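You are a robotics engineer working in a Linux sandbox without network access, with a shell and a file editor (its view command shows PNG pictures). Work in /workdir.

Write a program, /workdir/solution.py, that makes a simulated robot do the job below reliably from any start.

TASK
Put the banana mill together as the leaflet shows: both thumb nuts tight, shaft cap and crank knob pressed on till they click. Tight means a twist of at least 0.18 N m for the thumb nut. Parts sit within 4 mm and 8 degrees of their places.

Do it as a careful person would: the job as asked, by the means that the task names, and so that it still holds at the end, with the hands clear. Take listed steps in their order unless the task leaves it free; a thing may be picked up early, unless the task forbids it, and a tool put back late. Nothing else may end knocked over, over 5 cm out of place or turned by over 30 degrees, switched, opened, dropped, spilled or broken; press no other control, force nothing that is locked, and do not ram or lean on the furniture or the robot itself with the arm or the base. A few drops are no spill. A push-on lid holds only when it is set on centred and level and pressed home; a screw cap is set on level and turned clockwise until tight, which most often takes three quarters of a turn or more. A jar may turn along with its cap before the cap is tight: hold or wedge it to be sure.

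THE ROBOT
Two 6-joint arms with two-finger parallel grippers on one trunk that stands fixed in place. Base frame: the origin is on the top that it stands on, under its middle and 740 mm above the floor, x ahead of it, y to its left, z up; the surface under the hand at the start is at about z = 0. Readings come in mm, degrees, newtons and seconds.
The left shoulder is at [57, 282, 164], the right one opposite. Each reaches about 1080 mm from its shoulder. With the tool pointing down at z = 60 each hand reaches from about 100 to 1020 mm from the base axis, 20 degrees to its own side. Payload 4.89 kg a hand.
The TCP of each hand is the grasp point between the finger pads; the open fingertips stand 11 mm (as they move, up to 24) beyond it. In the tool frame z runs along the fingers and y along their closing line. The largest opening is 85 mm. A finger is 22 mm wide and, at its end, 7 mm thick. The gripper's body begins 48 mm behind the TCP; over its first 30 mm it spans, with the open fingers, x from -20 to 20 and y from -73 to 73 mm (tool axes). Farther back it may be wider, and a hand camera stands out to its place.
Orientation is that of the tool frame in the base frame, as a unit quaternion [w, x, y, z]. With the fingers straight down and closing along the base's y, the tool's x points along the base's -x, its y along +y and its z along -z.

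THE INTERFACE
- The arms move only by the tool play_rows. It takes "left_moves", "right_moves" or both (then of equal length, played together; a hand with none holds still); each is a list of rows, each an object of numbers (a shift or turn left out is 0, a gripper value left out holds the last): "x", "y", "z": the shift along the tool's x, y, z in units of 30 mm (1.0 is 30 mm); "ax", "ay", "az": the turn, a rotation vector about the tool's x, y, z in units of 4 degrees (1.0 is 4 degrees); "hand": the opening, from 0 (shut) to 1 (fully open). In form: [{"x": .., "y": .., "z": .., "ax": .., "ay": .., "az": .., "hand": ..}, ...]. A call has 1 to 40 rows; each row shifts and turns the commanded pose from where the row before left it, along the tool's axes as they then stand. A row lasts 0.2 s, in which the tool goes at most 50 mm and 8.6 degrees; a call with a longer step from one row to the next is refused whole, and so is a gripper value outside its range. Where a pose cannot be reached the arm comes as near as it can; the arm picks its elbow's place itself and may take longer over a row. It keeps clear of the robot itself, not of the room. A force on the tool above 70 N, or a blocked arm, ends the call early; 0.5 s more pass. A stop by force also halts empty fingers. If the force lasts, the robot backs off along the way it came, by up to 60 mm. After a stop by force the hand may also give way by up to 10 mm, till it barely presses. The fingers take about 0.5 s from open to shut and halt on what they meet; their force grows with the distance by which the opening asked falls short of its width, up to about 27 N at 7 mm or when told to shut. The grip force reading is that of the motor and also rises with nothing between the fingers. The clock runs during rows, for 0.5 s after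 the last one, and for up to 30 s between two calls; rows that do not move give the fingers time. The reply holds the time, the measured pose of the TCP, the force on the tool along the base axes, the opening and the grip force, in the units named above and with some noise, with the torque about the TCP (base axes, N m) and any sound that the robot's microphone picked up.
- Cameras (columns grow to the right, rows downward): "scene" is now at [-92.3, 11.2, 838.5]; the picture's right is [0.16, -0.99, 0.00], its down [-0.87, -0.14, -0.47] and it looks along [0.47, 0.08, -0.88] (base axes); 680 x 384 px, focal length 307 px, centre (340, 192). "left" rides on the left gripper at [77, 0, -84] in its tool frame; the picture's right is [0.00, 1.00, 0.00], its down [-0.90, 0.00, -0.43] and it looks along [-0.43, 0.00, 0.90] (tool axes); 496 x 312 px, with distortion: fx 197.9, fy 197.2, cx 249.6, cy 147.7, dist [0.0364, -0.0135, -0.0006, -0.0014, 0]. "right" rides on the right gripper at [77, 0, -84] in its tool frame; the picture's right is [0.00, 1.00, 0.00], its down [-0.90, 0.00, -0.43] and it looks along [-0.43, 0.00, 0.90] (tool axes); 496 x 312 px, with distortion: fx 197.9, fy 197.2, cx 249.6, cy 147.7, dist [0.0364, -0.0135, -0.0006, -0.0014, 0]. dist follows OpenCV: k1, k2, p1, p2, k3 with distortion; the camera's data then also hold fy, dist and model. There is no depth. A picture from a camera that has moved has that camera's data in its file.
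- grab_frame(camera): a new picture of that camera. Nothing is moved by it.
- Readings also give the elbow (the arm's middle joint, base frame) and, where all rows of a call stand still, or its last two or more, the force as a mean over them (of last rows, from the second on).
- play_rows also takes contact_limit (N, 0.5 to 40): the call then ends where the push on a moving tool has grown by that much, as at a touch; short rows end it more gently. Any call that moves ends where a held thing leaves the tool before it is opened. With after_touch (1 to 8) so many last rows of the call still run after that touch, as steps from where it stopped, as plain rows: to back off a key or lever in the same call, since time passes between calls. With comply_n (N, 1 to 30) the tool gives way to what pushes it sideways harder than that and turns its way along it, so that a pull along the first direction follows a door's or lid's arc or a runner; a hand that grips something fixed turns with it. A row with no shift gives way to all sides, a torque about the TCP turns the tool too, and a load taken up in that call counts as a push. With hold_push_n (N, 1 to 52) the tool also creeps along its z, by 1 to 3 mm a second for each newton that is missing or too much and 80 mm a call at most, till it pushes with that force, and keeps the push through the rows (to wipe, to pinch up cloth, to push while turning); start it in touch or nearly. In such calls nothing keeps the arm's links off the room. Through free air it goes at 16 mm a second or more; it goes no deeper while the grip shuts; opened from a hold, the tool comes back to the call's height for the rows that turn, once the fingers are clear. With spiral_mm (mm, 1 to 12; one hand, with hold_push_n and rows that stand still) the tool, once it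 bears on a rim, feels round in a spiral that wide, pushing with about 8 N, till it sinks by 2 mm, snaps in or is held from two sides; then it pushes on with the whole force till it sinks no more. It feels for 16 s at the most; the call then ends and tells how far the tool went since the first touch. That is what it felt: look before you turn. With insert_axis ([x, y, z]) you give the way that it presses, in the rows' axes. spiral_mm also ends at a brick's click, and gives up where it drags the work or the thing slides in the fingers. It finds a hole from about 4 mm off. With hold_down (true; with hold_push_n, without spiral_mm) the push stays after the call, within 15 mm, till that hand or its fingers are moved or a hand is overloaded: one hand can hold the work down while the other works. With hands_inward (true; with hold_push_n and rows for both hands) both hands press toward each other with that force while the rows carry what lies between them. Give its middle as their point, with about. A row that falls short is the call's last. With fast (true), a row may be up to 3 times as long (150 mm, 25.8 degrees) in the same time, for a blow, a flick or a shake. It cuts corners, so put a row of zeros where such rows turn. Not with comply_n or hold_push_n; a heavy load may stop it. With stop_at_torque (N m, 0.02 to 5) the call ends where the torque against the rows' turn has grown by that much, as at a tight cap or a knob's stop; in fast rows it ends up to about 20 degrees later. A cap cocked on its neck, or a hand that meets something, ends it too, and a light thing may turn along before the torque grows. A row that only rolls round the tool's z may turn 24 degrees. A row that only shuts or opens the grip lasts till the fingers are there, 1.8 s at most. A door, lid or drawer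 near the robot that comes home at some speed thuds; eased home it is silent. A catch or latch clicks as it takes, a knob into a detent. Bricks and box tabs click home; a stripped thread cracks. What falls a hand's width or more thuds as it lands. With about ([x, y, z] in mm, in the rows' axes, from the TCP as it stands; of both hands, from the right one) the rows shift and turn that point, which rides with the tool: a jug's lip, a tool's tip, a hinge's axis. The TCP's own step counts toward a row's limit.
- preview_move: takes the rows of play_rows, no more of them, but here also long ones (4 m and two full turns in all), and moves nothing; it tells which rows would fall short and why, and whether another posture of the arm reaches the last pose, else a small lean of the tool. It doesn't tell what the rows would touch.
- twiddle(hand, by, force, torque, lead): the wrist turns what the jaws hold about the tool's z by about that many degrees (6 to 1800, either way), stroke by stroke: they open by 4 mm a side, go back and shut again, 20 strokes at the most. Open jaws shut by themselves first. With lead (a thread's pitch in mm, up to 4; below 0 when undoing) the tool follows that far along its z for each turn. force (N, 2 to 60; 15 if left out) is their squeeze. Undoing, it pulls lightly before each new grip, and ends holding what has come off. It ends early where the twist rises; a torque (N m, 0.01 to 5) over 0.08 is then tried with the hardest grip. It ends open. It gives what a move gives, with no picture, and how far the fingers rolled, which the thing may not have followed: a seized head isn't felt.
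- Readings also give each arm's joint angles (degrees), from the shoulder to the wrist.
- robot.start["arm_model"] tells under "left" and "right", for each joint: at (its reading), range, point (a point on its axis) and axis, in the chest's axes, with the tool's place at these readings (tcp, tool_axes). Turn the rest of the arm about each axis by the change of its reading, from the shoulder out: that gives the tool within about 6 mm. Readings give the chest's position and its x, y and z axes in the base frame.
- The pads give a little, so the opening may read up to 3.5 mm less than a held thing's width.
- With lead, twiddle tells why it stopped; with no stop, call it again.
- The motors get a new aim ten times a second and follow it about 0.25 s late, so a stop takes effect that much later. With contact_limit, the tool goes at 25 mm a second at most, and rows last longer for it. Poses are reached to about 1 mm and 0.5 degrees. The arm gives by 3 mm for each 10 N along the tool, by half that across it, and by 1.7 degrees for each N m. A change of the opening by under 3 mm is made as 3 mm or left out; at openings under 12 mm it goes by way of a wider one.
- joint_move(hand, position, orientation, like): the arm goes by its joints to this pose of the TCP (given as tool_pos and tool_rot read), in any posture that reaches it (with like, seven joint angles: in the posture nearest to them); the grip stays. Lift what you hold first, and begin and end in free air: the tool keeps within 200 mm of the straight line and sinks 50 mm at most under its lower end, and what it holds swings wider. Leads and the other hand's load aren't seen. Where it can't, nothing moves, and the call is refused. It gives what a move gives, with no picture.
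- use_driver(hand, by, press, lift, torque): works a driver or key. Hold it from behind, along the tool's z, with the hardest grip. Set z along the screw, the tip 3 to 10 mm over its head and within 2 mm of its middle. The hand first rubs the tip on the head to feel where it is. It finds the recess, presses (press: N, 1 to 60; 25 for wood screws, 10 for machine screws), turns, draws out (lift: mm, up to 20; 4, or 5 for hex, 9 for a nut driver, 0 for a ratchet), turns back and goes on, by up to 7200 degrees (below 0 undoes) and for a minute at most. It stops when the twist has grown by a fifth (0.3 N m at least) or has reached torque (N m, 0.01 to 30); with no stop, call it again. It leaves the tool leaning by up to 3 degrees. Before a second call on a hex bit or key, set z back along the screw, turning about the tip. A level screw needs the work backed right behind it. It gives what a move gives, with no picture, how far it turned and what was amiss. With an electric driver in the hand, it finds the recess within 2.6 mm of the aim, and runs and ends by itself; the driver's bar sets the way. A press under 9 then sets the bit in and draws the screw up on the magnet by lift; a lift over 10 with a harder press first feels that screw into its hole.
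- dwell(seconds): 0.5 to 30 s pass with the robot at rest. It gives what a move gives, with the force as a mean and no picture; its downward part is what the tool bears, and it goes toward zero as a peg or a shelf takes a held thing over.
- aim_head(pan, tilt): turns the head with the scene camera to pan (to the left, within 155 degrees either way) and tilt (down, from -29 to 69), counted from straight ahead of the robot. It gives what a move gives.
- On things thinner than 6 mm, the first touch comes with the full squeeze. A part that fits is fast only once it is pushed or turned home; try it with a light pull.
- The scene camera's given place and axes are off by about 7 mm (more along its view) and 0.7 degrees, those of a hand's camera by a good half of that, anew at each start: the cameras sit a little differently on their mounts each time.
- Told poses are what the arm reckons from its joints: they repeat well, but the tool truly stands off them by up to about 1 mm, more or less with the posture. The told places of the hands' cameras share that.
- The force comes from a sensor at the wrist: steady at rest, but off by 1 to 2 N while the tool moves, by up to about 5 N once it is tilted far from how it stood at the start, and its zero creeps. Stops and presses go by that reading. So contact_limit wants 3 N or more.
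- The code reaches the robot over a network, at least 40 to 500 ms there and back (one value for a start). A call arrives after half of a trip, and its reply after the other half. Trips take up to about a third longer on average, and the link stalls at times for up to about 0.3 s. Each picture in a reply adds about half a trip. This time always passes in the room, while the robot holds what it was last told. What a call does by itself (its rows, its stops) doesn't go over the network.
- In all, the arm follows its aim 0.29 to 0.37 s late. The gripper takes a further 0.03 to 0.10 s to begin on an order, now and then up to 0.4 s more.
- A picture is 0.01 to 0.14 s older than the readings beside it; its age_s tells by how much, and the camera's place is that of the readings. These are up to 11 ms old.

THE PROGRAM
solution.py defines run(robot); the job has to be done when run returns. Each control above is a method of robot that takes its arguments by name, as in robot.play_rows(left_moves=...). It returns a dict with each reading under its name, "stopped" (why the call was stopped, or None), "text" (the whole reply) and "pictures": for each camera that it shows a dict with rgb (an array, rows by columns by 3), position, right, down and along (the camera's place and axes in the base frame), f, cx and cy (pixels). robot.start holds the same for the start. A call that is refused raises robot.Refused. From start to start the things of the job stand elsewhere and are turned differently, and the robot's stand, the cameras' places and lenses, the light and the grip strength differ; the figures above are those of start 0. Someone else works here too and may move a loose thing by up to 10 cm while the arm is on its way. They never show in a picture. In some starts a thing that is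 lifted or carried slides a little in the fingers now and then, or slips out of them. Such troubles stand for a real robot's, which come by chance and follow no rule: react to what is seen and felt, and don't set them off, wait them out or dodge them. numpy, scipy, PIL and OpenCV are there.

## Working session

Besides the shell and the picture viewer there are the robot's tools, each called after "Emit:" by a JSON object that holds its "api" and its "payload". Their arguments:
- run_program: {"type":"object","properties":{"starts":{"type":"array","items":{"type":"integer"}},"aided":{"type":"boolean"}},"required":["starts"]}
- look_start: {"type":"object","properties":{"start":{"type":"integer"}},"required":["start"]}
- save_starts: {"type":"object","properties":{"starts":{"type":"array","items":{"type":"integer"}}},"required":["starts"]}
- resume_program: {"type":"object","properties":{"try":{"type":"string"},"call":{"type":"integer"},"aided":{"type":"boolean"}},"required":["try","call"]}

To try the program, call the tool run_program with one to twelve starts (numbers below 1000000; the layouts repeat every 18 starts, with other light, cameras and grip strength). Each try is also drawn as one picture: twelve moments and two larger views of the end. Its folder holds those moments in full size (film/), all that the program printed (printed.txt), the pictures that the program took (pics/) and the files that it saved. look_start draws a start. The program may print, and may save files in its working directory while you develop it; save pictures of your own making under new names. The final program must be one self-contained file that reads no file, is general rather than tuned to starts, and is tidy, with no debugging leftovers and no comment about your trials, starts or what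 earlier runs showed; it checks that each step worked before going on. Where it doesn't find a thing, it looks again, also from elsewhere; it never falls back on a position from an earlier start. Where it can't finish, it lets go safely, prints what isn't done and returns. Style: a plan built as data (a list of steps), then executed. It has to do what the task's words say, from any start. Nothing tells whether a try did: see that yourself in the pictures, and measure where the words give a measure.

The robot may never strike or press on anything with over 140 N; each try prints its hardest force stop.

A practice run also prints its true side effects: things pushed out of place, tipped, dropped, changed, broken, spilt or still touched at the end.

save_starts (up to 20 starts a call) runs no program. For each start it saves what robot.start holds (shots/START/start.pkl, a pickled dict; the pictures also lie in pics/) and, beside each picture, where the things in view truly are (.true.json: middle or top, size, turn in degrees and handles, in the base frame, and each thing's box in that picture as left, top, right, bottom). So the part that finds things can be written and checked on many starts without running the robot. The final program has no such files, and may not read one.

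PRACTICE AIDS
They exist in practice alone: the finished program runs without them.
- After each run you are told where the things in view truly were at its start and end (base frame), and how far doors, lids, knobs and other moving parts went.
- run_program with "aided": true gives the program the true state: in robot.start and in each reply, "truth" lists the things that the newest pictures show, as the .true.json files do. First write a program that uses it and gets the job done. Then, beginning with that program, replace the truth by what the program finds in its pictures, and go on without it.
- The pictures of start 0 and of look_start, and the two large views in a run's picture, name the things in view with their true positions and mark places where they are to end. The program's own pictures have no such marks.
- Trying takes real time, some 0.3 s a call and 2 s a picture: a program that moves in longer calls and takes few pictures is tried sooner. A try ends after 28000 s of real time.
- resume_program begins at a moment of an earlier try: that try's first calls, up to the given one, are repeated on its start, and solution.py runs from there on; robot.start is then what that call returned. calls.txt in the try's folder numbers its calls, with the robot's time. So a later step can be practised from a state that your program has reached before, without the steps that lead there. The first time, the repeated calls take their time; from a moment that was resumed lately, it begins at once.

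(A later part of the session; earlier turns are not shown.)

```bash
cd /workdir/dev; cat src/60_arm* src/70_motion* src/75_grasps*
```

```text
# ---------------------------------------------------------------------------
# An arm's kinematics and the room that it takes.
# ---------------------------------------------------------------------------

def bead_chain(a, b, radius):
    """Spheres (x, y, z, radius) that fill a rod from a to b."""
    share = np.linspace(0, 1, 2 + int(np.linalg.norm(b - a) / radius))[:, None]
    return np.column_stack([a + share * (b - a), np.full(len(share), radius)])


def bead_gap(first, second):
    distance = np.linalg.norm(first[:, None, :3] - second[None, :, :3], axis=2)
    return (distance - first[:, None, 3] - second[None, :, 3]).min()


def box_gap(points, boxes):
    """The least distance from the points to the boxes; below 0 where a point is inside one."""
    if not len(points):
        return np.inf
    out = np.maximum(boxes[:, 0] - points[:, None], points[:, None] - boxes[:, 1])
    return (np.linalg.norm(np.maximum(out, 0), axis=2) + np.minimum(out.max(2), 0)).min()


def box_corners(boxes):
    return boxes[:, list(itertools.product((0, 1), repeat=3)), (0, 1, 2)].reshape(-1, 3)


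HAND_BEADS = np.array([(0, 0, -130, 42), (0, 0, -85, 44), (80, 0, -98, 28), (0, 48, -65, 32), (0, -48, -65, 32),
                       (0, 30, -10, 28), (0, -30, -10, 28)], float)
HEAD_POLE = np.concatenate([bead_chain(np.array([0, 0, 0.0]), np.array([0, 0, 760.0]), 35),
                            [(0, 0, 0, 65), (-50, 0, 830, 90)]])


class Arm:
    """A six-joint arm with its elbow up and its wrist ahead of its forearm."""

    def __init__(self, name, start):
        model = start['arm_model'][name]
        points = np.array(model['point']) + start['chest position']
        pitch, roll = unit(model['axis'][1]), unit(model['axis'][5])
        self.side = 1 if name == 'left' else -1
        self.foot = points[0]
        self.upper, self.fore = (np.linalg.norm(np.cross(points[j] - points[i], pitch)) for i, j in ((1, 3), (3, 4)))
        self.offset = abs((points[5] - points[0]) @ pitch)
        self.wrist = abs((points[6] - points[5]) @ roll)
        self.tool = np.linalg.norm(np.cross(np.array(model['tcp']) + start['chest position'] - points[5], roll))
        self.limits = np.delete(np.array(model['range']), 2, 0) + (4, -4)
        self.limits[4, 0] = 22
        self.limits[4, 1] = 158

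    def _plane(self, pan):
        c, s = np.cos(pan), np.sin(pan)
        return np.array([c, -self.side * s, 0]), np.array([-s, -self.side * c, 0])

    def _chain(self, joints):
        pan, lift, elbow, pitch, yaw, roll = np.radians(joints)
        out, inward = self._plane(pan)
        bend = self.foot + self.upper * (np.cos(lift) * Z + np.sin(lift) * out)
        end = bend + self.fore * (np.cos(lift + elbow) * Z + np.sin(lift + elbow) * out)
        lean = lift + elbow - pitch
        link = np.cos(lean) * out - np.sin(lean) * Z
        z = -np.sin(yaw) * (np.cos(lean) * Z + np.sin(lean) * out) + np.cos(yaw) * inward
        x = -np.cos(roll) * link + self.side * np.sin(roll) * np.cross(z, link)
        centre = end + self.offset * inward + self.wrist * link
        return pose(np.column_stack([x, np.cross(z, x), z]), centre + self.tool * z), inward, bend, end, centre, link

    def forward(self, joints):
        return self._chain(joints)[0]

    def solve(self, T):
        """The joint angles for a tool pose, or None."""
        z = T[:3, 2]
        centre = T[:3, 3] - self.tool * z - self.foot
        reach = np.hypot(*centre[:2])
        if reach < self.offset + 40:
            return None
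        pan = np.arctan2(-self.side * centre[1], centre[0]) - np.arcsin(self.offset / reach)
        out, inward = self._plane(pan)
        lean = np.arctan2(-z @ out, -z[2])
        link = np.cos(lean) * out - np.sin(lean) * Z
        end = centre - self.wrist * link
        span = np.hypot(end @ out, end[2])
        cosine = (span ** 2 - self.upper ** 2 - self.fore ** 2) / (2 * self.upper * self.fore)
        if abs(cosine) > 0.97:
            return None
        elbow = np.arccos(cosine)
        lift = np.arctan2(end @ out, end[2]) - np.arctan2(self.fore * np.sin(elbow), self.upper + self.fore * cosine)
        roll = np.arctan2(self.side * T[:3, 0] @ np.cross(z, link), -T[:3, 0] @ link)
        joints = np.degrees([pan, lift, elbow, lift + elbow - lean, np.arccos(z @ inward), roll])
        return joints if ((joints > self.limits[:, 0]) & (joints < self.limits[:, 1])).all() else None

    def beads(self, joints):
        """Spheres round the shoulder and upper arm, the forearm, the wrist and the hand."""
        T, inward, bend, end, centre, link = self._chain(joints)
        shoulder = [bead_chain(self.foot * (1, 1, 0), self.foot + 15 * Z, 68),
                    bead_chain(self.foot + 60 * inward, self.foot + 155 * inward, 66),
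                    bead_chain(self.foot + 138 * inward, bend + 138 * inward, 52)]
        fore = [bead_chain(bend + 155 * inward, bend, 64), bead_chain(bend + 7 * inward, end + 7 * inward, 42)]
        wrist = [bead_chain(end - 15 * inward, end + self.offset * inward, 45),
                 bead_chain(centre - (self.wrist + 20) * link, centre, 45),
                 bead_chain(centre - 20 * T[:3, 2], centre + 80 * T[:3, 2], 43)]
        hand = np.column_stack([apply(T, HAND_BEADS[:, :3]), HAND_BEADS[:, 3]])
        return np.concatenate(shoulder), np.concatenate(fore), np.concatenate(wrist), hand

    def self_gap(self, joints, others):
        """How clear the arm stays of itself and of the given spheres."""
        shoulder, fore, wrist, hand = self.beads(joints)
        return min(bead_gap(np.concatenate([wrist, hand]), shoulder), bead_gap(hand, fore),
                   bead_gap(np.concatenate([shoulder[3:], fore, wrist, hand]), others))


# ---------------------------------------------------------------------------
# Moving a hand, and looking with it.
# ---------------------------------------------------------------------------

class Trouble(Exception):
    """A step did not go as it should."""


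class Hand:
    """One hand: its arm, its camera and what it holds."""

    ROW_SHIFT, ROW_TURN = 42.0, 8.0
    TRAVEL_GAP, TRAVEL_HEIGHT, SELF_GAP = 18.0, 100.0, 36.0
    SIGHT = unit((-0.28, 0, 1))    # a line of sight that passes the fingers, in the tool frame

    def __init__(self, cell, name):
        self.cell, self.name = cell, name
        self.arm = Arm(name, cell.robot.start)
        self.aim = self.pose       # where the rows so far have sent the tool
        self.mount = inverse(self.pose) @ told_pose(cell.robot.start['pictures'][name])
        self.rest = shift(400, self.arm.side * 470, 380) @ DOWN
        self.load, self.grip, self.pinch = None, None, None    # the held thing, its pose in the tool frame, the hold

    def reading(self, key):
        return self.cell.readings[f'{self.name}_{key}']

    @property
    def pose(self):
        return pose(Rotation.from_quat(np.roll(self.reading('tool_rot'), -1)).as_matrix(), self.reading('tool_pos'))

    @property
    def width(self):
        return float(np.clip(self.reading('width'), 0, FULL_WIDTH))

    @property
    def joints(self):
        return np.delete(np.array(self.reading('joint angles'), float), 2)

    @property
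    def other(self):
        return self.cell.hands['right' if self.name == 'left' else 'left']

    # Playing rows.

    def play(self, poses, width=None, **options):
        """Go through the poses, one a row. Returns why the robot stopped, or None."""
        for first in range(0, len(poses), 40):
            rows, aim = [], self.aim
            for T in poses[first:first + 40]:
                step, aim = inverse(aim) @ T, T
                numbers = map(float, [*step[:3, 3] / 30, *spin_of(step) / 4])
                rows.append(dict(zip(('x', 'y', 'z', 'ax', 'ay', 'az'), numbers)))
            if width is not None:
                rows[0]['hand'] = float(np.clip(width / FULL_WIDTH, 0, 1))
            stopped = self.cell.call('play_rows', **{f'{self.name}_moves': rows}, **options)['stopped']
            self.aim = self.pose if stopped or 'hold_push_n' in options else aim
            self.check_load(stopped)
            if stopped:
                return stopped
        return None

    def check_load(self, stopped):
        if self.load is None:
            return
        thing = self.load
        thing.pose = self.pose @ self.grip
        if self.width < 1.5 or 'left the tool' in (stopped or ''):
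            self.load, thing.lost = None, True
            raise Trouble(f'the {thing.kind.name} slipped out of the fingers')

    @property
    def pace(self):
        return 1.0 if self.load is None else 0.5

    def straight(self, start, goal, step=np.inf):
        distance, angle = gap(start, goal)
        rows = max(distance / step, distance / self.ROW_SHIFT / self.pace, angle / self.ROW_TURN / self.pace)
        count = max(1, int(np.ceil(rows)))
        return [between(start, goal, (i + 1) / count) for i in range(count)]

    def line(self, goal, step=20.0, width=None):
        stopped = self.play(self.straight(self.aim, goal, step) + [goal], width)
        if stopped:
            raise Trouble(f'the {self.name} hand was stopped: {stopped}')

    def feel_toward(self, goal, limit, step=3.0):
        """Go straight toward the goal till the push on the tool has grown by the limit."""
        return self.play(self.straight(self.aim, goal, step), contact_limit=limit)

    def push_down(self, force, poses=None, **options):
        down = [float(v) for v in -self.aim[2, :3]]
        self.play(poses or [self.aim] * 5, hold_push_n=force, insert_axis=down, **options)

    def settle(self, goal):
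        """Nudge the tool till it reads the goal pose."""
        for _ in range(3):
            distance, angle = gap(self.pose, goal)
            if distance < 0.75 and angle < 0.45:
                return
            self.aim = self.pose
            self.line(goal)

    def set_width(self, width):
        self.play([self.aim] * 3, width)

    # Finding a free way.

    def boxes(self, width=None):
        """The hand's boxes at its opening and at the given one, and a box round what it holds."""
        boxes = [hand_boxes(self.width)] + [hand_boxes(width) for _ in range(width is not None)]
        if self.load is not None:
            corners = apply(self.grip, self.load.shape.corners)
            boxes.append([(corners.min(0), corners.max(0))])
        return np.concatenate(boxes)

    def obstacles(self, other_rests=False):
        other = self.other
        joints = other.arm.solve(other.rest) if other_rests else other.joints
        return np.concatenate([HEAD_POLE, *other.arm.beads(joints)])

    def can_stand(self, T, room, obstacles, least=SELF_GAP):
        """Whether the arm reaches a pose and stays clear of the robot and of the room."""
        joints = self.arm.solve(T)
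        return (joints is not None and self.arm.self_gap(joints, obstacles) > least
                and room.bead_gap(np.concatenate(self.arm.beads(joints)[1:3])) > 12)

    def sweep(self, start, end):
        """Poses for the rows of a move from one set of joint angles to another."""
        fine = [self.arm.forward(start + share * (end - start)) for share in np.linspace(0, 1, 9)]
        steps = np.array([gap(a, b) for a, b in zip(fine, fine[1:])]) / (self.ROW_SHIFT, self.ROW_TURN)
        count = int(np.ceil(8 * steps.max() / self.pace + 1e-6))
        return [self.arm.forward(start + (i + 1) / count * (end - start)) for i in range(count)]

    def routes(self, start, goal):
        """The poses of ways from start to goal: the direct one first, then ever higher ones."""
        for height, back in [(0, 0), *itertools.product((130, 150, 180, 230, 300, 380, 460), (0, 50, 120))]:
            ends = [T @ shift(z=-back) for T in (start, goal)]
            tops = [moved(T, Z * max(0, height - T[2, 3])) for T in ends]
            joints = [self.arm.solve(T) for T in tops]
            if joints[0] is not None and joints[1] is not None:
                legs = [self.straight(a, b) if gap(a, b)[0] > 0.5 else []
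                        for a, b in ((start, ends[0]), (ends[0], tops[0]), (tops[1], ends[1]), (ends[1], goal))]
                yield legs[0] + legs[1] + self.sweep(*joints) + legs[2] + legs[3]

    def route(self, goal, room, width=None):
        """The poses of a free way to the goal, or None. Near its ends it may be as tight as they are."""
        obstacles, boxes = self.obstacles(), self.boxes(width)
        least = min(self.SELF_GAP, self.arm.self_gap(self.joints, obstacles) - 2)

        def margins(T):
            lowest = apply(T, box_corners(boxes))[:, 2].min()
            return np.array([room.box_gap(T, boxes) - self.TRAVEL_GAP, lowest - self.TRAVEL_HEIGHT])

        ends = [(T, margins(T) - 1) for T in (self.aim, goal)]

        def is_free(T):
            allowed = [margin + 0.15 * np.linalg.norm(T[:3, 3] - end[:3, 3]) for end, margin in ends]
            return (margins(T) > np.minimum(0, np.minimum(*allowed))).all()

        for poses in self.routes(self.aim, goal):
            halves = [between(a, b, 0.5) for a, b in zip([self.aim] + poses, poses)]
            if all(map(is_free, poses + halves)) and all(self.can_stand(T, room, obstacles, least) for T in poses):
                return poses
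        return None

    def travel(self, goal, width=None):
        poses = self.route(goal, self.cell.room(self.load), width)
        if poses is None:
            raise Trouble(f'the {self.name} hand has no free way')
        stopped = self.play(poses + [goal], width)
        distance, angle = gap(self.pose, goal)
        if stopped or distance > 6 or angle > 3:
            self.aim = self.pose
            raise Trouble(f'the {self.name} hand did not arrive ({stopped or "out of reach"})')

    def clear_of(self, T, away, least=0, width=None):
        """The nearest pose on a straight way from T at which the hand has room to travel."""
        room, boxes = self.cell.room(self.load), self.boxes(width)
        poses = (moved(T, distance * away) for distance in range(int(least), 200, 10))
        return next((U for U in poses if room.box_gap(U, boxes) > self.TRAVEL_GAP), moved(T, 200 * away))

    def approach(self, goal, away, width=None):
        """Travel to the goal, with the last stretch straight in from the given direction."""
        self.travel(self.clear_of(goal, away, 0, width), width)
        if gap(self.aim, goal)[0] > 1:
            self.line(goal)

    def carry(self, goal):
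        """Bring the held thing to the goal from above, low over the table for as much of the way as is free."""
        room, boxes = self.cell.room(self.load), self.boxes()
        back = (self.aim[:3, 3] - goal[:3, 3]) * (1, 1, 0)
        low = moved(goal, (self.TRAVEL_HEIGHT + 2 - apply(goal, box_corners(boxes))[:, 2].min()) * Z)
        for distance in range(80, int(np.linalg.norm(back)) - 30, 20):
            beside = moved(low, distance * unit(back))
            if room.box_gap(beside, boxes) > self.TRAVEL_GAP and self.can_stand(beside, room, self.obstacles()):
                if self.route(beside, room) is not None:
                    self.travel(beside)
                break
        self.approach(goal, Z)

    def withdraw(self, away, least=50):
        self.line(self.clear_of(self.aim, away, least))
        if gap(self.pose, self.aim)[0] > 2:
            self.aim = self.pose

    def park(self):
        if gap(self.pose, self.rest)[0] > 10:
            self.travel(self.rest, FULL_WIDTH)

    # Looking.

    def look(self):
        picture = self.cell.call('grab_frame', camera=self.name)['pictures'][self.name]
        return View(picture, self.pose @ self.mount, *self.cell.robot_outline(self))

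    def outlook(self, spot, radius, distance, slant, earlier, screens):
        """A free tool pose that shows the room round a spot well, from another side than the earlier views."""
        room, obstacles, boxes = self.cell.room(), self.obstacles(), hand_boxes(FULL_WIDTH)
        points = spot + np.column_stack([circle(radius * 0.7, 12), np.full(12, 3)])
        other = [Screen(boxes_shape(self.other.boxes()), self.other.pose)]
        options = []
        for farther, yaw, tilt in itertools.product((0, 40, 90, 150), range(0, 360, 30), range(-45, 31, 15)):
            T = turn(Z, yaw) @ turn(Y, -tilt) @ DOWN
            sight = T[:3, :3] @ self.SIGHT
            T = moved(T, spot - (distance + farther) * sight - T[:3, :3] @ self.mount[:3, 3])
            joints = self.arm.solve(T)
            if joints is not None:
                alike = sum(max(0, 65 - angle_between(sight, spot - view.eye))
                            + 0.3 * max(0, 70 - gap(view.camera, T @ self.mount)[1]) for view in earlier)
                options.append((0.6 * abs(angle_between(sight, -Z) - slant) + 0.25 * farther + alike
                                + 0.08 * abs(joints - self.joints).max(), T))

        def further(T):
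            if room.box_gap(T, boxes) < self.TRAVEL_GAP or not self.can_stand(T, room, obstacles):
                return np.inf
            beads = np.concatenate(self.arm.beads(self.arm.solve(T))[:2])
            return 120 * (1 - in_sight(apply(T, self.mount[:3, 3]), points, screens + other, beads).mean())

        while options:
            T = cheapest(options, further)[1]
            if T is None or self.route(T, room, FULL_WIDTH) is not None:
                return T
            options = [option for option in options if option[1] is not T]
        return None

    def look_at(self, spot, radius, distance, slants, screens=(), earlier=()):
        """Views of a spot, one for each slant from the vertical, as far as the hand can take them."""
        views = []
        for slant in slants:
            T = self.outlook(spot, radius, distance, slant, [*earlier, *views], list(screens))
            if T is not None:
                self.travel(T, FULL_WIDTH)
                views.append(self.look())
        return views

    def calibrate(self, views, base):
        """Find how the camera truly sits from its views of the base and of the fingers. Returns the base's pose."""
        tools = [view.camera @ inverse(self.mount) for view in views]
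        fingers = copy.copy(views[-1])
        fingers.screens, strips = (), strips_shape(self.width)

        def mount(x):
            return nudge(x[6:], shift(*self.mount[:3, 3])) @ self.mount

        def of_base(x):
            T = nudge(x, shift(*base.pose[:3, 3])) @ base.pose
            return [(view, base.shape, view.camera @ inverse(tool @ mount(x)) @ T, ())
                    for view, tool in zip(views, tools)]

        def of_both(x):
            return of_base(x) + [(fingers, strips, fingers.camera @ inverse(mount(x)), ())] * 2

        spreads = (10, 10, 0.7, 0.2, 0.2, 5, 5, 5, 7, 1, 1, 1)
        x = align(of_both, spreads, (4, 2, 2), align(of_base, spreads, (9, 6, 4, 2)))
        self.mount = mount(x)
        for view, tool in zip(views, tools):
            view.camera = tool @ self.mount
        return levelled(nudge(x, shift(*base.pose[:3, 3])) @ base.pose)


# ---------------------------------------------------------------------------
# Choosing how to hold a thing, so that it can be both picked up and put down.
# ---------------------------------------------------------------------------

LEAST_MARGIN = 8.0    # by which the fingers open wider than what they take


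@dataclass
class Move:
    hand: Hand
    pinch: Pinch
    grip: np.ndarray     # the thing's pose in the tool frame
    start: np.ndarray    # its poses before and after, each chosen among those that look the same
    goal: np.ndarray
    cost: float


@functools.lru_cache(None)
def grips(kind):
    """The ways to hold a kind of thing, as (cost, pinch, the thing's pose in the tool frame)."""
    found = []
    for pinch, flip, tilt, short, aside in itertools.product(kind.pinches, (0, 180) if kind.period else (0,),
                                                             range(-180, 180, 15), (0, 1.5, 3.5), (0, 3, -3, 6, -6)):
        bite = pinch.bite - short
        tool = turn(Z, flip) @ turn(Y, tilt) @ DOWN @ shift(aside, 0, bite - fingertip(pinch.width))
        grip = inverse(pinch.frame @ tool)
        points, boxes = apply(grip, kind.shape.cloud), hand_boxes(pinch.width + 1)
        if bite >= 3 and box_gap(points, boxes[PADS]) > 0 and box_gap(points, np.delete(boxes, PADS, 0)) > 3:
            found.append((2.5 * short + 0.7 * abs(aside) + 3 * (not pinch.fits), pinch, grip))
    return sorted(found, key=lambda option: option[0])


def least_gap(room, T, away, width):
    """How clear the hand stays on a straight way out from T."""
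    boxes, least = hand_boxes(width), np.inf
    for distance in range(0, 181, 20):
        here = room.box_gap(moved(T, distance * away), boxes)
        least = min(least, here)
        if not 0 < here < 25:
            break
    return least


def opening(room, T, width):
    """The widest handy opening for taking or leaving something of this width at T."""
    tightest = min(4, least_gap(room, T, -T[:3, 2], width + LEAST_MARGIN))
    return next(width + margin for margin in (18, 13, LEAST_MARGIN)
                if least_gap(room, T, -T[:3, 2], width + margin) >= tightest)


def stance(hand, tools, width, room, bound=np.inf):
    """The cost and the index of the best of these tool poses for taking or leaving something of this width."""
    obstacles, options = hand.obstacles(other_rests=True), []
    for i, T in enumerate(tools):
        tilt = angle_between(T[:3, 2], -Z)
        joints = hand.arm.solve(T) if tilt < 62 else None
        if joints is not None:
            yaw, roll = abs(joints[4] - 90), abs(joints[5])
            strain = 0.01 * roll + 0.2 * max(0, roll - 130) + 0.2 * max(0, yaw - 35)
            options.append((0.3 * tilt + strain + 0.03 * max(0, 100 - T[1, 3] * hand.arm.side), i))

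    def further(i):
        T = tools[i]
        space = least_gap(room, T, Z, width)
        if space > 0.8:
            space = min(space, least_gap(room, T, -T[:3, 2], width + LEAST_MARGIN))
        ways = (T, T @ shift(z=-90), moved(T, 110 * Z))
        if space <= 0.8 or not all(hand.can_stand(U, room, obstacles) for U in ways):
            return np.inf
        return 1.5 * max(0, 5 - space)

    return cheapest(options, further, bound)


def plan_move(hands, thing, goals, room, fitting):
    """The best way to bring a thing to one of the goals, or None."""
    starts = [thing.pose @ S for S in thing.kind.symmetries()]
    best, bound = None, np.inf
    for cost, pinch, grip in grips(thing.kind):
        if cost >= bound - 2:
            break
        for hand in hands if pinch.fits or not fitting else ():
            taking, i = stance(hand, np.array(starts) @ inverse(grip), pinch.width, room, bound - cost)
            if i is not None:
                leaving, j = stance(hand, np.array(goals) @ inverse(grip), pinch.width, room, bound - cost - taking)
                if j is not None:
                    bound = cost + taking + leaving
                    best = Move(hand, pinch, grip, starts[i], goals[j], bound)
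    return best


def lying_poses(kind, spot):
    """For each way in which a kind of thing can lie, the most upright first, its poses on a spot."""
    for down in sorted(kind.rests, key=lambda down: unit(down)[2]):
        T = spin(swing(down, -Z)) @ shift(*-kind.shape.middle)
        T = moved(T, -apply(T, kind.shape.corners)[:, 2].min() * Z)
        yield [shift(*spot) @ turn(Z, yaw) @ T for yaw in range(0, 360, 15)]
```

```bash
cd /workdir/dev; cat src/80_cell* src/90_plan*
```

```text
# ---------------------------------------------------------------------------
# The robot at its table: the skills that the plan calls on.
# ---------------------------------------------------------------------------

class Cell:
    def __init__(self, robot):
        self.robot, self.readings, self.sounds = robot, dict(robot.start), []
        self.hands = {name: Hand(self, name) for name in ('left', 'right')}
        self.world, self.explored = None, False

    def call(self, control, **arguments):
        try:
            reply = getattr(self.robot, control)(**arguments)
        except self.robot.Refused as refusal:
            raise Trouble(f'{control} was refused: {refusal}') from None
        self.readings.update(reply)
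        self.sounds.append(str(reply.get('heard', '')))
        return reply

    def room(self, *without):
        """What the hands must keep clear of: till the table is explored, all that could stand on it."""
        if self.world is None:
            return Room(np.zeros((0, 3)), lambda points: np.clip(0.8 * points[:, 0] - 263, 185, 275))
        room = self.world.room(*without)
        if not self.explored:
            room.floor = lambda points: 185 if self.world.base.pose is None else 95
        return room

    def robot_outline(self, viewer=None):
        """The screens and the spheres by which the robot itself can block a view."""
        screens, beads = [], []
        for hand in self.hands.values():
            boxes = hand_boxes(hand.width)[:9 if hand is viewer else None]
            screens.append(Screen(boxes_shape(boxes + [[-1], [1]]), hand.pose))
            beads += hand.arm.beads(hand.joints)[:2 if hand is viewer else 3]
        return screens, np.concatenate(beads)

    def take_turn(self, hand):
        hand.other.park()
        return hand

    def hand_near(self, spot):
        return self.take_turn(self.hands['left' if spot[1] > 100 else 'right'])

    # Finding things.

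    def explore(self):
        """Find the board, calibrate both hand cameras on the base and find every part."""
        for hand in sorted(self.hands.values(), key=lambda hand: -hand.arm.side * hand.pose[1, 3]):
            hand.park()
        world = self.world = World(self.find_board(), [(0, 0)] + [hand.arm.foot[:2] for hand in self.hands.values()])
        self.explored, views = False, []
        for hand in self.hands.values():
            own = self.survey(hand, 320)
            if world.base.pose is None:
                world.base.pose = world.find(world.base, own)
            if world.base.pose is None:
                own += self.survey(hand, 400, 30)
                world.base.pose = world.find(world.base, own)
            if world.base.pose is None:
                raise Trouble('the base of the mill is not to be seen')
            world.base.pose = world.base.nearest(world.base.pose, world.board)
            own += hand.look_at(apply(world.base.pose, 15 * Z), 90, 250, (15, 35, 35, 35))
            world.base.pose = hand.calibrate(own, world.base)
            views += own
        world.board = fit(BOARD, world.board, views, (15, 15, 0.01, 0.01, 0.01, 2), reaches=(9, 5, 2))
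        for thing in world.things[1:]:
            thing.pose = world.find(thing, views)
        self.explored = True

    def find_board(self):
        for pan, tilt in ((8, 60), (-10, 55), (25, 55)):
            self.call('aim_head', pan=pan, tilt=tilt)
            picture = self.call('grab_frame', camera='scene')['pictures']['scene']
            board = find_board(View(picture, told_pose(picture), *self.robot_outline()))
            if board is not None:
                return levelled(board, 0)
        raise Trouble('the board is not to be seen')

    def survey(self, hand, distance, slant=10):
        """Views of a hand's half of the board and of the table round it."""
        self.take_turn(hand)
        corners = np.array([(320, 70, 0), (320, -150, 0), (110, -170, 0), (110, 70, 0)]) * (-hand.arm.side, 1, 1)
        spots = apply(self.world.board, corners)
        return [view for spot in spots for view in hand.look_at(spot, 120, distance, [slant])]

    def seek(self, thing):
        """Look for a thing round the place where it last was, then all over the table."""
        last = None if thing.pose is None else thing.middle * (1, 1, 0) + BOARD_TOP * Z
        thing.pose, thing.seat, thing.lost = None, None, False
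        looks = [lambda distance=distance, slant=slant: [view for hand in self.hands.values()
                                                         for view in self.survey(hand, distance, slant)]
                 for distance, slant in ((300, 10), (260, 35))]
        if last is not None:
            looks.insert(0, lambda: self.hand_near(last).look_at(last, 130, 260, (10, 30, 30), self.world.screens()))
        for look in looks:
            thing.pose = self.world.find(thing, look())
            if thing.pose is not None:
                return
        raise Trouble(f'a {thing.kind.name} is not to be seen')

    def close_views(self, hand, thing, earlier=()):
        radius = thing.shape.radius
        return hand.look_at(thing.middle, radius, 135 + radius, (30, 30), self.world.screens(thing), earlier)

    def examine(self, hand, thing):
        """Look closely at a thing from two sides and renew its pose. Returns the views."""
        views = self.close_views(self.take_turn(hand), thing)
        if thing.seat is None:
            score, T = self.world.search(thing, thing.middle, 10, views)
        else:
            self.track_mill(views)
            score, T = self.world.search_over_seat(thing, 70, views)
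        if score < (LIKELY if thing.seat is None else PART_SEEN):
            thing.lost = True
            raise Trouble(f'the {thing.kind.name} is not where it was')
        thing.pose = T
        return views

    def track_mill(self, views):
        """Renew the mill's pose from views of it, and take any slight lean that they show out of their cameras."""
        world, base = self.world, self.world.base
        support, motion = world.sight_mill(views)
        if support < MILL_SEEN:
            score, T = world.search(base, base.middle, 130, views)
            if score > LIKELY:
                world.move_mill(levelled(base.nearest(T, base.pose)))
                support, motion = world.sight_mill(views)
        if support < MILL_SEEN:
            raise Trouble('the mill is not to be made out')
        seen = motion @ base.pose
        world.move_mill(levelled(seen))
        for view in views:
            view.camera = base.pose @ inverse(seen) @ view.camera

    # Taking and leaving things.

    def plan(self, thing, goals, fitting, hands=None):
        return plan_move(hands or list(self.hands.values()), thing, goals, self.world.room(thing), fitting)

    def plan_lay_down(self, thing, hands=None):
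        """The best way to lay a thing on a free spot, as upright as one hold allows."""
        for goals in lying_poses(thing.kind, self.world.free_spots(thing.middle)[0]):
            move = self.plan(thing, goals, False, hands)
            if move is not None:
                return move
        return None

    def pick(self, thing, move, views):
        hand, width, world = self.take_turn(move.hand), move.pinch.width, self.world
        T = move.start @ inverse(move.grip)
        hand.approach(T @ shift(z=-55), -T[:3, 2], opening(world.room(thing), T, width))
        view, screens = hand.look(), world.screens(thing)
        thing.pose = fit(thing.shape, move.start, [view, *views], (3, 3, 0.2, 0.2, 0.2, 3), screens)
        if likeness(thing.kind, thing.pose, [view], screens)[0] < 0.3:
            raise Trouble(f'the {thing.kind.name} has moved')
        T = thing.pose @ inverse(move.grip)
        hand.line(T @ shift(z=-40))
        if hand.feel_toward(T, 6, 5) and gap(hand.pose, T)[0] > 3:
            raise Trouble(f'the fingers met something on their way to the {thing.kind.name}')
        hand.settle(T)
        miss = (inverse(hand.pose) @ T)[:3, 3] * (1, 0, 1)
        hand.set_width(0)
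        if not -4 < hand.width - width < 2.5:
            hand.set_width(width + 13)
            raise Trouble(f'the fingers did not close on the {thing.kind.name} as they should')
        hand.load, hand.grip, hand.pinch = thing, shift(*miss) @ move.grip, move.pinch
        thing.seat = None
        hand.withdraw(Z, 30)

    def release(self, hand):
        thing, hand.load = hand.load, None
        hand.set_width(opening(self.world.room(thing), hand.aim, hand.pinch.width))
        hand.withdraw(-hand.aim[:3, 2], 60)

    def lay_down(self, hand, goal):
        T = goal @ inverse(hand.grip)
        hand.approach(moved(T, 15 * Z), Z)
        hand.feel_toward(moved(T, -4 * Z), 4, 2)
        self.release(hand)

    def let_go(self):
        """Lay down whatever is held, and bring both hands into the open."""
        for hand in self.hands.values():
            if self.room(hand.load).box_gap(hand.pose, hand.boxes()) < hand.TRAVEL_GAP and self.explored:
                hand.withdraw(Z if hand.load else -hand.aim[:3, 2], 10)
            if hand.load is not None:
                for goals in lying_poses(hand.load.kind, self.world.free_spots(hand.load.middle)[0]):
                    i = stance(hand, np.array(goals) @ inverse(hand.grip), hand.pinch.width, self.room(hand.load))[1]
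                    if i is not None:
                        self.lay_down(self.take_turn(hand), goals[i])
                        break

    # Fitting parts.

    def seats(self, step):
        return [self.world.base.pose @ moved(S, step.seat) for S in KINDS[step.kind].symmetries()]

    def choose(self, step):
        """Of the loose things of a step's kind, the one that is best to take."""
        things = [thing for thing in self.world.things if thing.kind.name == step.kind and thing.seat is None]
        known = [thing for thing in things if thing in self.world.known()]
        if len(known) < 2:
            return (known or things)[0]
        moves = [self.plan(thing, self.seats(step), True) for thing in known]
        return known[np.argmin([move.cost if move else np.inf for move in moves])]

    def fetch(self, step, thing):
        """Pick a thing up so that it can be fitted, by way of a free spot if need be. Returns the move."""
        for _ in range(4):
            move = self.plan(thing, self.seats(step), True) or self.plan_lay_down(thing)
            hand = move.hand if move else self.hand_near(thing.middle)
            views = self.examine(hand, thing)
            move = self.plan(thing, self.seats(step), True, [hand]) or self.plan(thing, self.seats(step), True)
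            if move is not None:
                self.pick(thing, move, views)
                return move
            move = self.plan_lay_down(thing)
            if move is None:
                break
            self.pick(thing, move, views)
            self.lay_down(move.hand, move.goal)
        raise Trouble(f'there is no way to take hold of the {thing.kind.name}')

    def sight_grip(self, hand, view, doubtful):
        """Renew the pose of the held thing if the view shows that it has slid in the fingers."""
        thing, closing = hand.load, hand.pose[:3, 1]
        down = unit(closing * closing[2] - Z)
        frame = pose(np.column_stack([np.cross(closing, down), closing, down]), (thing.pose @ hand.pinch.frame)[:3, 3])
        slid = self.world.search_in_fingers(thing, frame, view)
        before, after = (likeness(thing.kind, T, [view], self.world.screens(thing))[0] for T in (thing.pose, slid))
        if after > before + (0.03 if doubtful else 0.12):
            thing.pose, hand.grip = slid, inverse(hand.pose) @ slid

    def sight_play(self, step, view):
        """The small motion by which the part that carries a step's seat stands off its own."""
        world = self.world
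        carrier = next(thing for thing in world.mill() if thing.kind.name == step.carrier)
        if carrier is world.base:
            return np.eye(4)
        proper, screens = world.base.pose @ carrier.seat, world.screens(carrier)
        angle = heading(carrier.pose[:3, 0]) - heading(proper[:3, 0])
        fits = [fit(carrier.shape, turned(proper, (angle + more) * Z, proper[:3, 3]), [view],
                    (0.5, 0.5, 0.01, 0.01, 0.01, 3), screens, shift(*proper[:3, 3]), (4, 2))
                for more in ((0, -10, 10) if step.keyed else (0,))]
        carrier.pose = max(fits, key=lambda T: edge_support([(view, carrier.shape, T, screens)]))
        return carrier.pose @ inverse(proper) if step.keyed else shift(*(carrier.pose - proper)[:3, 3])

    def take_aim(self, hand, step, seat, doubtful):
        """From above the seat, measure the mill and the held thing. Returns the tool pose that seats it."""
        view = hand.look()
        self.track_mill([view])
        goal = self.sight_play(step, view) @ self.world.base.pose @ seat
        self.sight_grip(hand, view, doubtful)
        if not hand.load.kind.period:
            axis = hand.load.pose[:3, 2]
            upright = spin(swing(axis, Z * np.sign(axis[2]))) @ hand.load.pose
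            goal = pose(upright[:3, :3], goal[:3, 3])
        return moved(goal @ inverse(hand.grip), step.proud * Z)

    def clicked(self):
        return any('snap' in sound or 'click' in sound for sound in self.sounds)

    def lower(self, hand, step, home):
        """Lower the held thing from over its seat, feeling for the way in. Returns how far it stays over it."""
        def height():
            return 0 if self.clicked() else hand.pose[2, 3] - home[2, 3]

        def go_down(limit):
            hand.feel_toward(moved(hand.aim, -(height() + 4) * Z), limit)

        def spiral():
            hand.push_down(8, spiral_mm=4 if height() > step.entry - 6 else 2.5)

        def wriggle():
            if step.keyed and hand.load.kind.period:
                angles = [*range(0, 15, 3), *range(15, -15, -3), *range(-15, 1, 3)]
                hand.push_down(7, [turned(hand.aim, angle * Z, hand.load.pose[:3, 3]) for angle in angles])

        hand.line(moved(home, (step.entry + 4) * Z))
        hand.settle(hand.aim)
        go_down(4)
        for way_in in (lambda: None, spiral, wriggle, spiral):
            if height() > SEAT_TOLERANCE:
                way_in()
            if height() > SEAT_TOLERANCE:
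                go_down(8)
        return height()

    def fit_in(self, step, thing, move):
        """Carry a held thing to its seat and leave it there."""
        hand, seat = move.hand, inverse(self.world.base.pose) @ move.goal
        hand.carry(moved(move.goal @ inverse(hand.grip), (step.proud + step.entry + 16) * Z))
        for doubtful in (False, True):
            home = self.take_aim(hand, step, seat, doubtful)
            height = self.lower(hand, step, home)
            if height < max(SEAT_TOLERANCE, min(step.entry - 8, 6)):
                self.true_up(hand, step, self.world.base.pose @ seat)
                thing.seat = seat
                self.release(hand)
                return
            hand.feel_toward(moved(hand.aim, (step.entry + 16 - height) * Z), 12, 5)
        raise Trouble(f'the {thing.kind.name} does not go down onto its seat')

    def true_up(self, hand, step, proper):
        """Turn a held thing that is keyed to its carrier to its proper heading; the carrier turns along."""
        angle = spin_of(proper @ inverse(hand.load.pose))[2]
        if step.keyed and hand.load.kind.period and abs(angle) > 2.5:
            hand.line(turned(hand.aim, angle * Z, hand.load.pose[:3, 3]))

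    def is_seated(self, hand, thing, proud):
        """Look from three sides whether a thing sits on its seat, or at most so proud of it."""
        views = [self.take_turn(hand).look()]
        views += self.close_views(hand, thing, views)
        self.track_mill(views)
        support, T = self.world.search_over_seat(thing, 24, views)
        if support < PART_SEEN:
            return False
        proper = self.world.base.pose @ thing.seat
        thing.pose = pose((turn(Z, spin_of(T @ inverse(proper))[2]) @ proper)[:3, :3], T[:3, 3])
        return T[2, 3] - proper[2, 3] < proud + SEAT_TOLERANCE

    def upright_stance(self, hand, point, width, thing):
        """The pose in which the fingertips stand straight down at a point, with the wrist near its middle."""
        tools = [shift(*point) @ turn(Z, yaw) @ DOWN @ shift(z=-fingertip(width)) for yaw in range(0, 360, 15)]
        i = stance(hand, tools, width, self.world.room(thing))[1]
        if i is None:
            raise Trouble(f'the hand cannot get at the {thing.kind.name}')
        return tools[i]

    def twirl(self, hand, thing, turns):
        """Turn a nut on its post by each of these angles, till something stops it. Returns what did."""
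        width, stopped = thing.kind.pinches[0].width, None
        T = self.upright_stance(hand, apply(self.world.base.pose @ thing.seat, 6.5 * Z), width, thing)
        hand.approach(T, Z, width + 13)
        for angle in turns:
            hand.line(pose(hand.aim[:3, :3], T[:3, 3]))
            hand.settle(hand.aim)
            stopped = self.call('twiddle', hand=hand.name, by=angle, force=20, torque=NUT_TORQUE * (1 + (angle < 0)),
                                lead=NUT_PITCH * (1 if angle > 0 else -1))['stopped']
            hand.aim = hand.pose
            if stopped:
                break
        hand.set_width(width + 13)
        hand.withdraw(Z, 60)
        return stopped or 'it keeps turning'

    def screw(self, hand, thing):
        """Turn a nut that sits on its post down till it is tight."""
        stopped = self.twirl(hand, thing, [1800] * 6)
        if 'torque asked' not in stopped:
            raise Trouble(f'the nut did not come tight ({stopped})')
        if not self.is_seated(hand, thing, 0):
            self.twirl(hand, thing, [-720])
            raise Trouble('the nut came tight before it was down')

    def press(self, hand, thing):
        """Press a thing home with the shut fingers, ever harder, till it clicks."""
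        if self.clicked():
            return
        T = self.upright_stance(hand, apply(thing.pose, thing.shape.corners[:, 2].max() * Z), 0, thing)
        hand.approach(moved(T, 12 * Z), Z, 0)
        hand.settle(hand.aim)
        if hand.feel_toward(moved(T, -6 * Z), 4, 2):
            for force in (10, 18, 26, 34, 42, 50):
                if not self.clicked():
                    hand.push_down(force)
        hand.withdraw(Z, 70)
        hand.set_width(FULL_WIDTH)
        if not self.clicked():
            raise Trouble(f'the {thing.kind.name} did not click')
        if not self.is_seated(hand, thing, 0):
            raise Trouble(f'the {thing.kind.name} is not down on its seat')

    def recover(self, step, thing):
        """Find a thing that is not where it was thought to be; it may have fallen onto its seat."""
        if thing.pose is not None and thing.seat is None:
            seat = min(self.seats(step), key=lambda T: gap(T, thing.pose)[1])
            if np.linalg.norm((seat - thing.pose)[:2, 3]) < 15:
                thing.pose, thing.seat, thing.lost = seat, inverse(self.world.base.pose) @ seat, False
                return
        self.seek(thing)

    def perform(self, step):
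        """Fit one part and make it fast, starting over from where things stand after any trouble."""
        thing, hand, self.sounds = self.choose(step), self.hands['right'], []
        for _ in range(ATTEMPTS):
            try:
                self.let_go()
                if thing not in self.world.known():
                    self.recover(step, thing)
                if thing.seat is None or not self.is_seated(hand, thing, step.proud):
                    move = self.fetch(step, thing)
                    hand, self.sounds = move.hand, []
                    self.fit_in(step, thing, move)
                    if not self.is_seated(hand, thing, step.proud):
                        raise Trouble(f'the {step.kind} does not sit on its seat')
                if step.finish is not None:
                    step.finish(self, hand, thing)
                return
            except Trouble as trouble:
                print(f'{step.name}: {trouble}')
        raise Trouble('too many attempts')




# ---------------------------------------------------------------------------
# The plan: the leaflet's steps, in its order.
# ---------------------------------------------------------------------------

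ATTEMPTS = 10
SEAT_TOLERANCE = 3.0
NUT_TORQUE, NUT_PITCH = 0.28, 1.25


@dataclass
class Step:
    name: str
    kind: str
    seat: tuple              # where the part's origin belongs, in the mill's frame
    entry: float             # how far it goes down from its first possible touch
    carrier: str = 'base'    # the part that it goes onto or into
    keyed: bool = False      # its place turns with that part
    proud: float = 0.0       # how far it stands over its seat till it is made fast
    finish: object = None    # the skill that makes it fast


PLAN = [
    Step('cup into the ring', 'cup', (0, 0, 15.8), 5),
    Step('hopper over the posts', 'hopper', (0, 0, 60.3), 69),
    Step('sieve into the hopper', 'sieve', (0, 0, 87.3), 37, 'hopper'),
    Step('paddle onto the pin', 'paddle', (0, 0, 90.3), 22, 'sieve'),
    Step('left sleeve', 'sleeve', (-POST_X, 0, 89.3), 65),
    Step('right sleeve', 'sleeve', (POST_X, 0, 89.3), 65),
    Step('bridge over the posts', 'bridge', (0, 0, 132), 33),
    Step('left thumb nut', 'nut', (-POST_X, 0, 140), 6, proud=8, finish=Cell.screw),
    Step('right thumb nut', 'nut', (POST_X, 0, 140), 6, proud=8, finish=Cell.screw),
    Step('crank onto the shaft', 'crank', (0, 0, 140), 25, 'paddle', keyed=True),
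    Step('shaft cap', 'cap', (0, 0, 155.3), 7, 'crank', proud=1.5, finish=Cell.press),
    Step('crank knob', 'knob', (CRANK_ARM, 0, 149.8), 13, 'crank', keyed=True, proud=1.5, finish=Cell.press),
]


def run(robot):
    cell, left = Cell(robot), list(PLAN)
    try:
        cell.explore()
        while left:
            cell.perform(left[0])
            print(f'{left.pop(0).name}: done')
    except Trouble as trouble:
        print(f'Giving up: {trouble}. Not done: {", ".join(step.name for step in left)}.')
    try:
        cell.let_go()
        for hand in cell.hands.values():
            hand.park()
    except Trouble as trouble:
        print(f'The hands could not be parked: {trouble}.')
```

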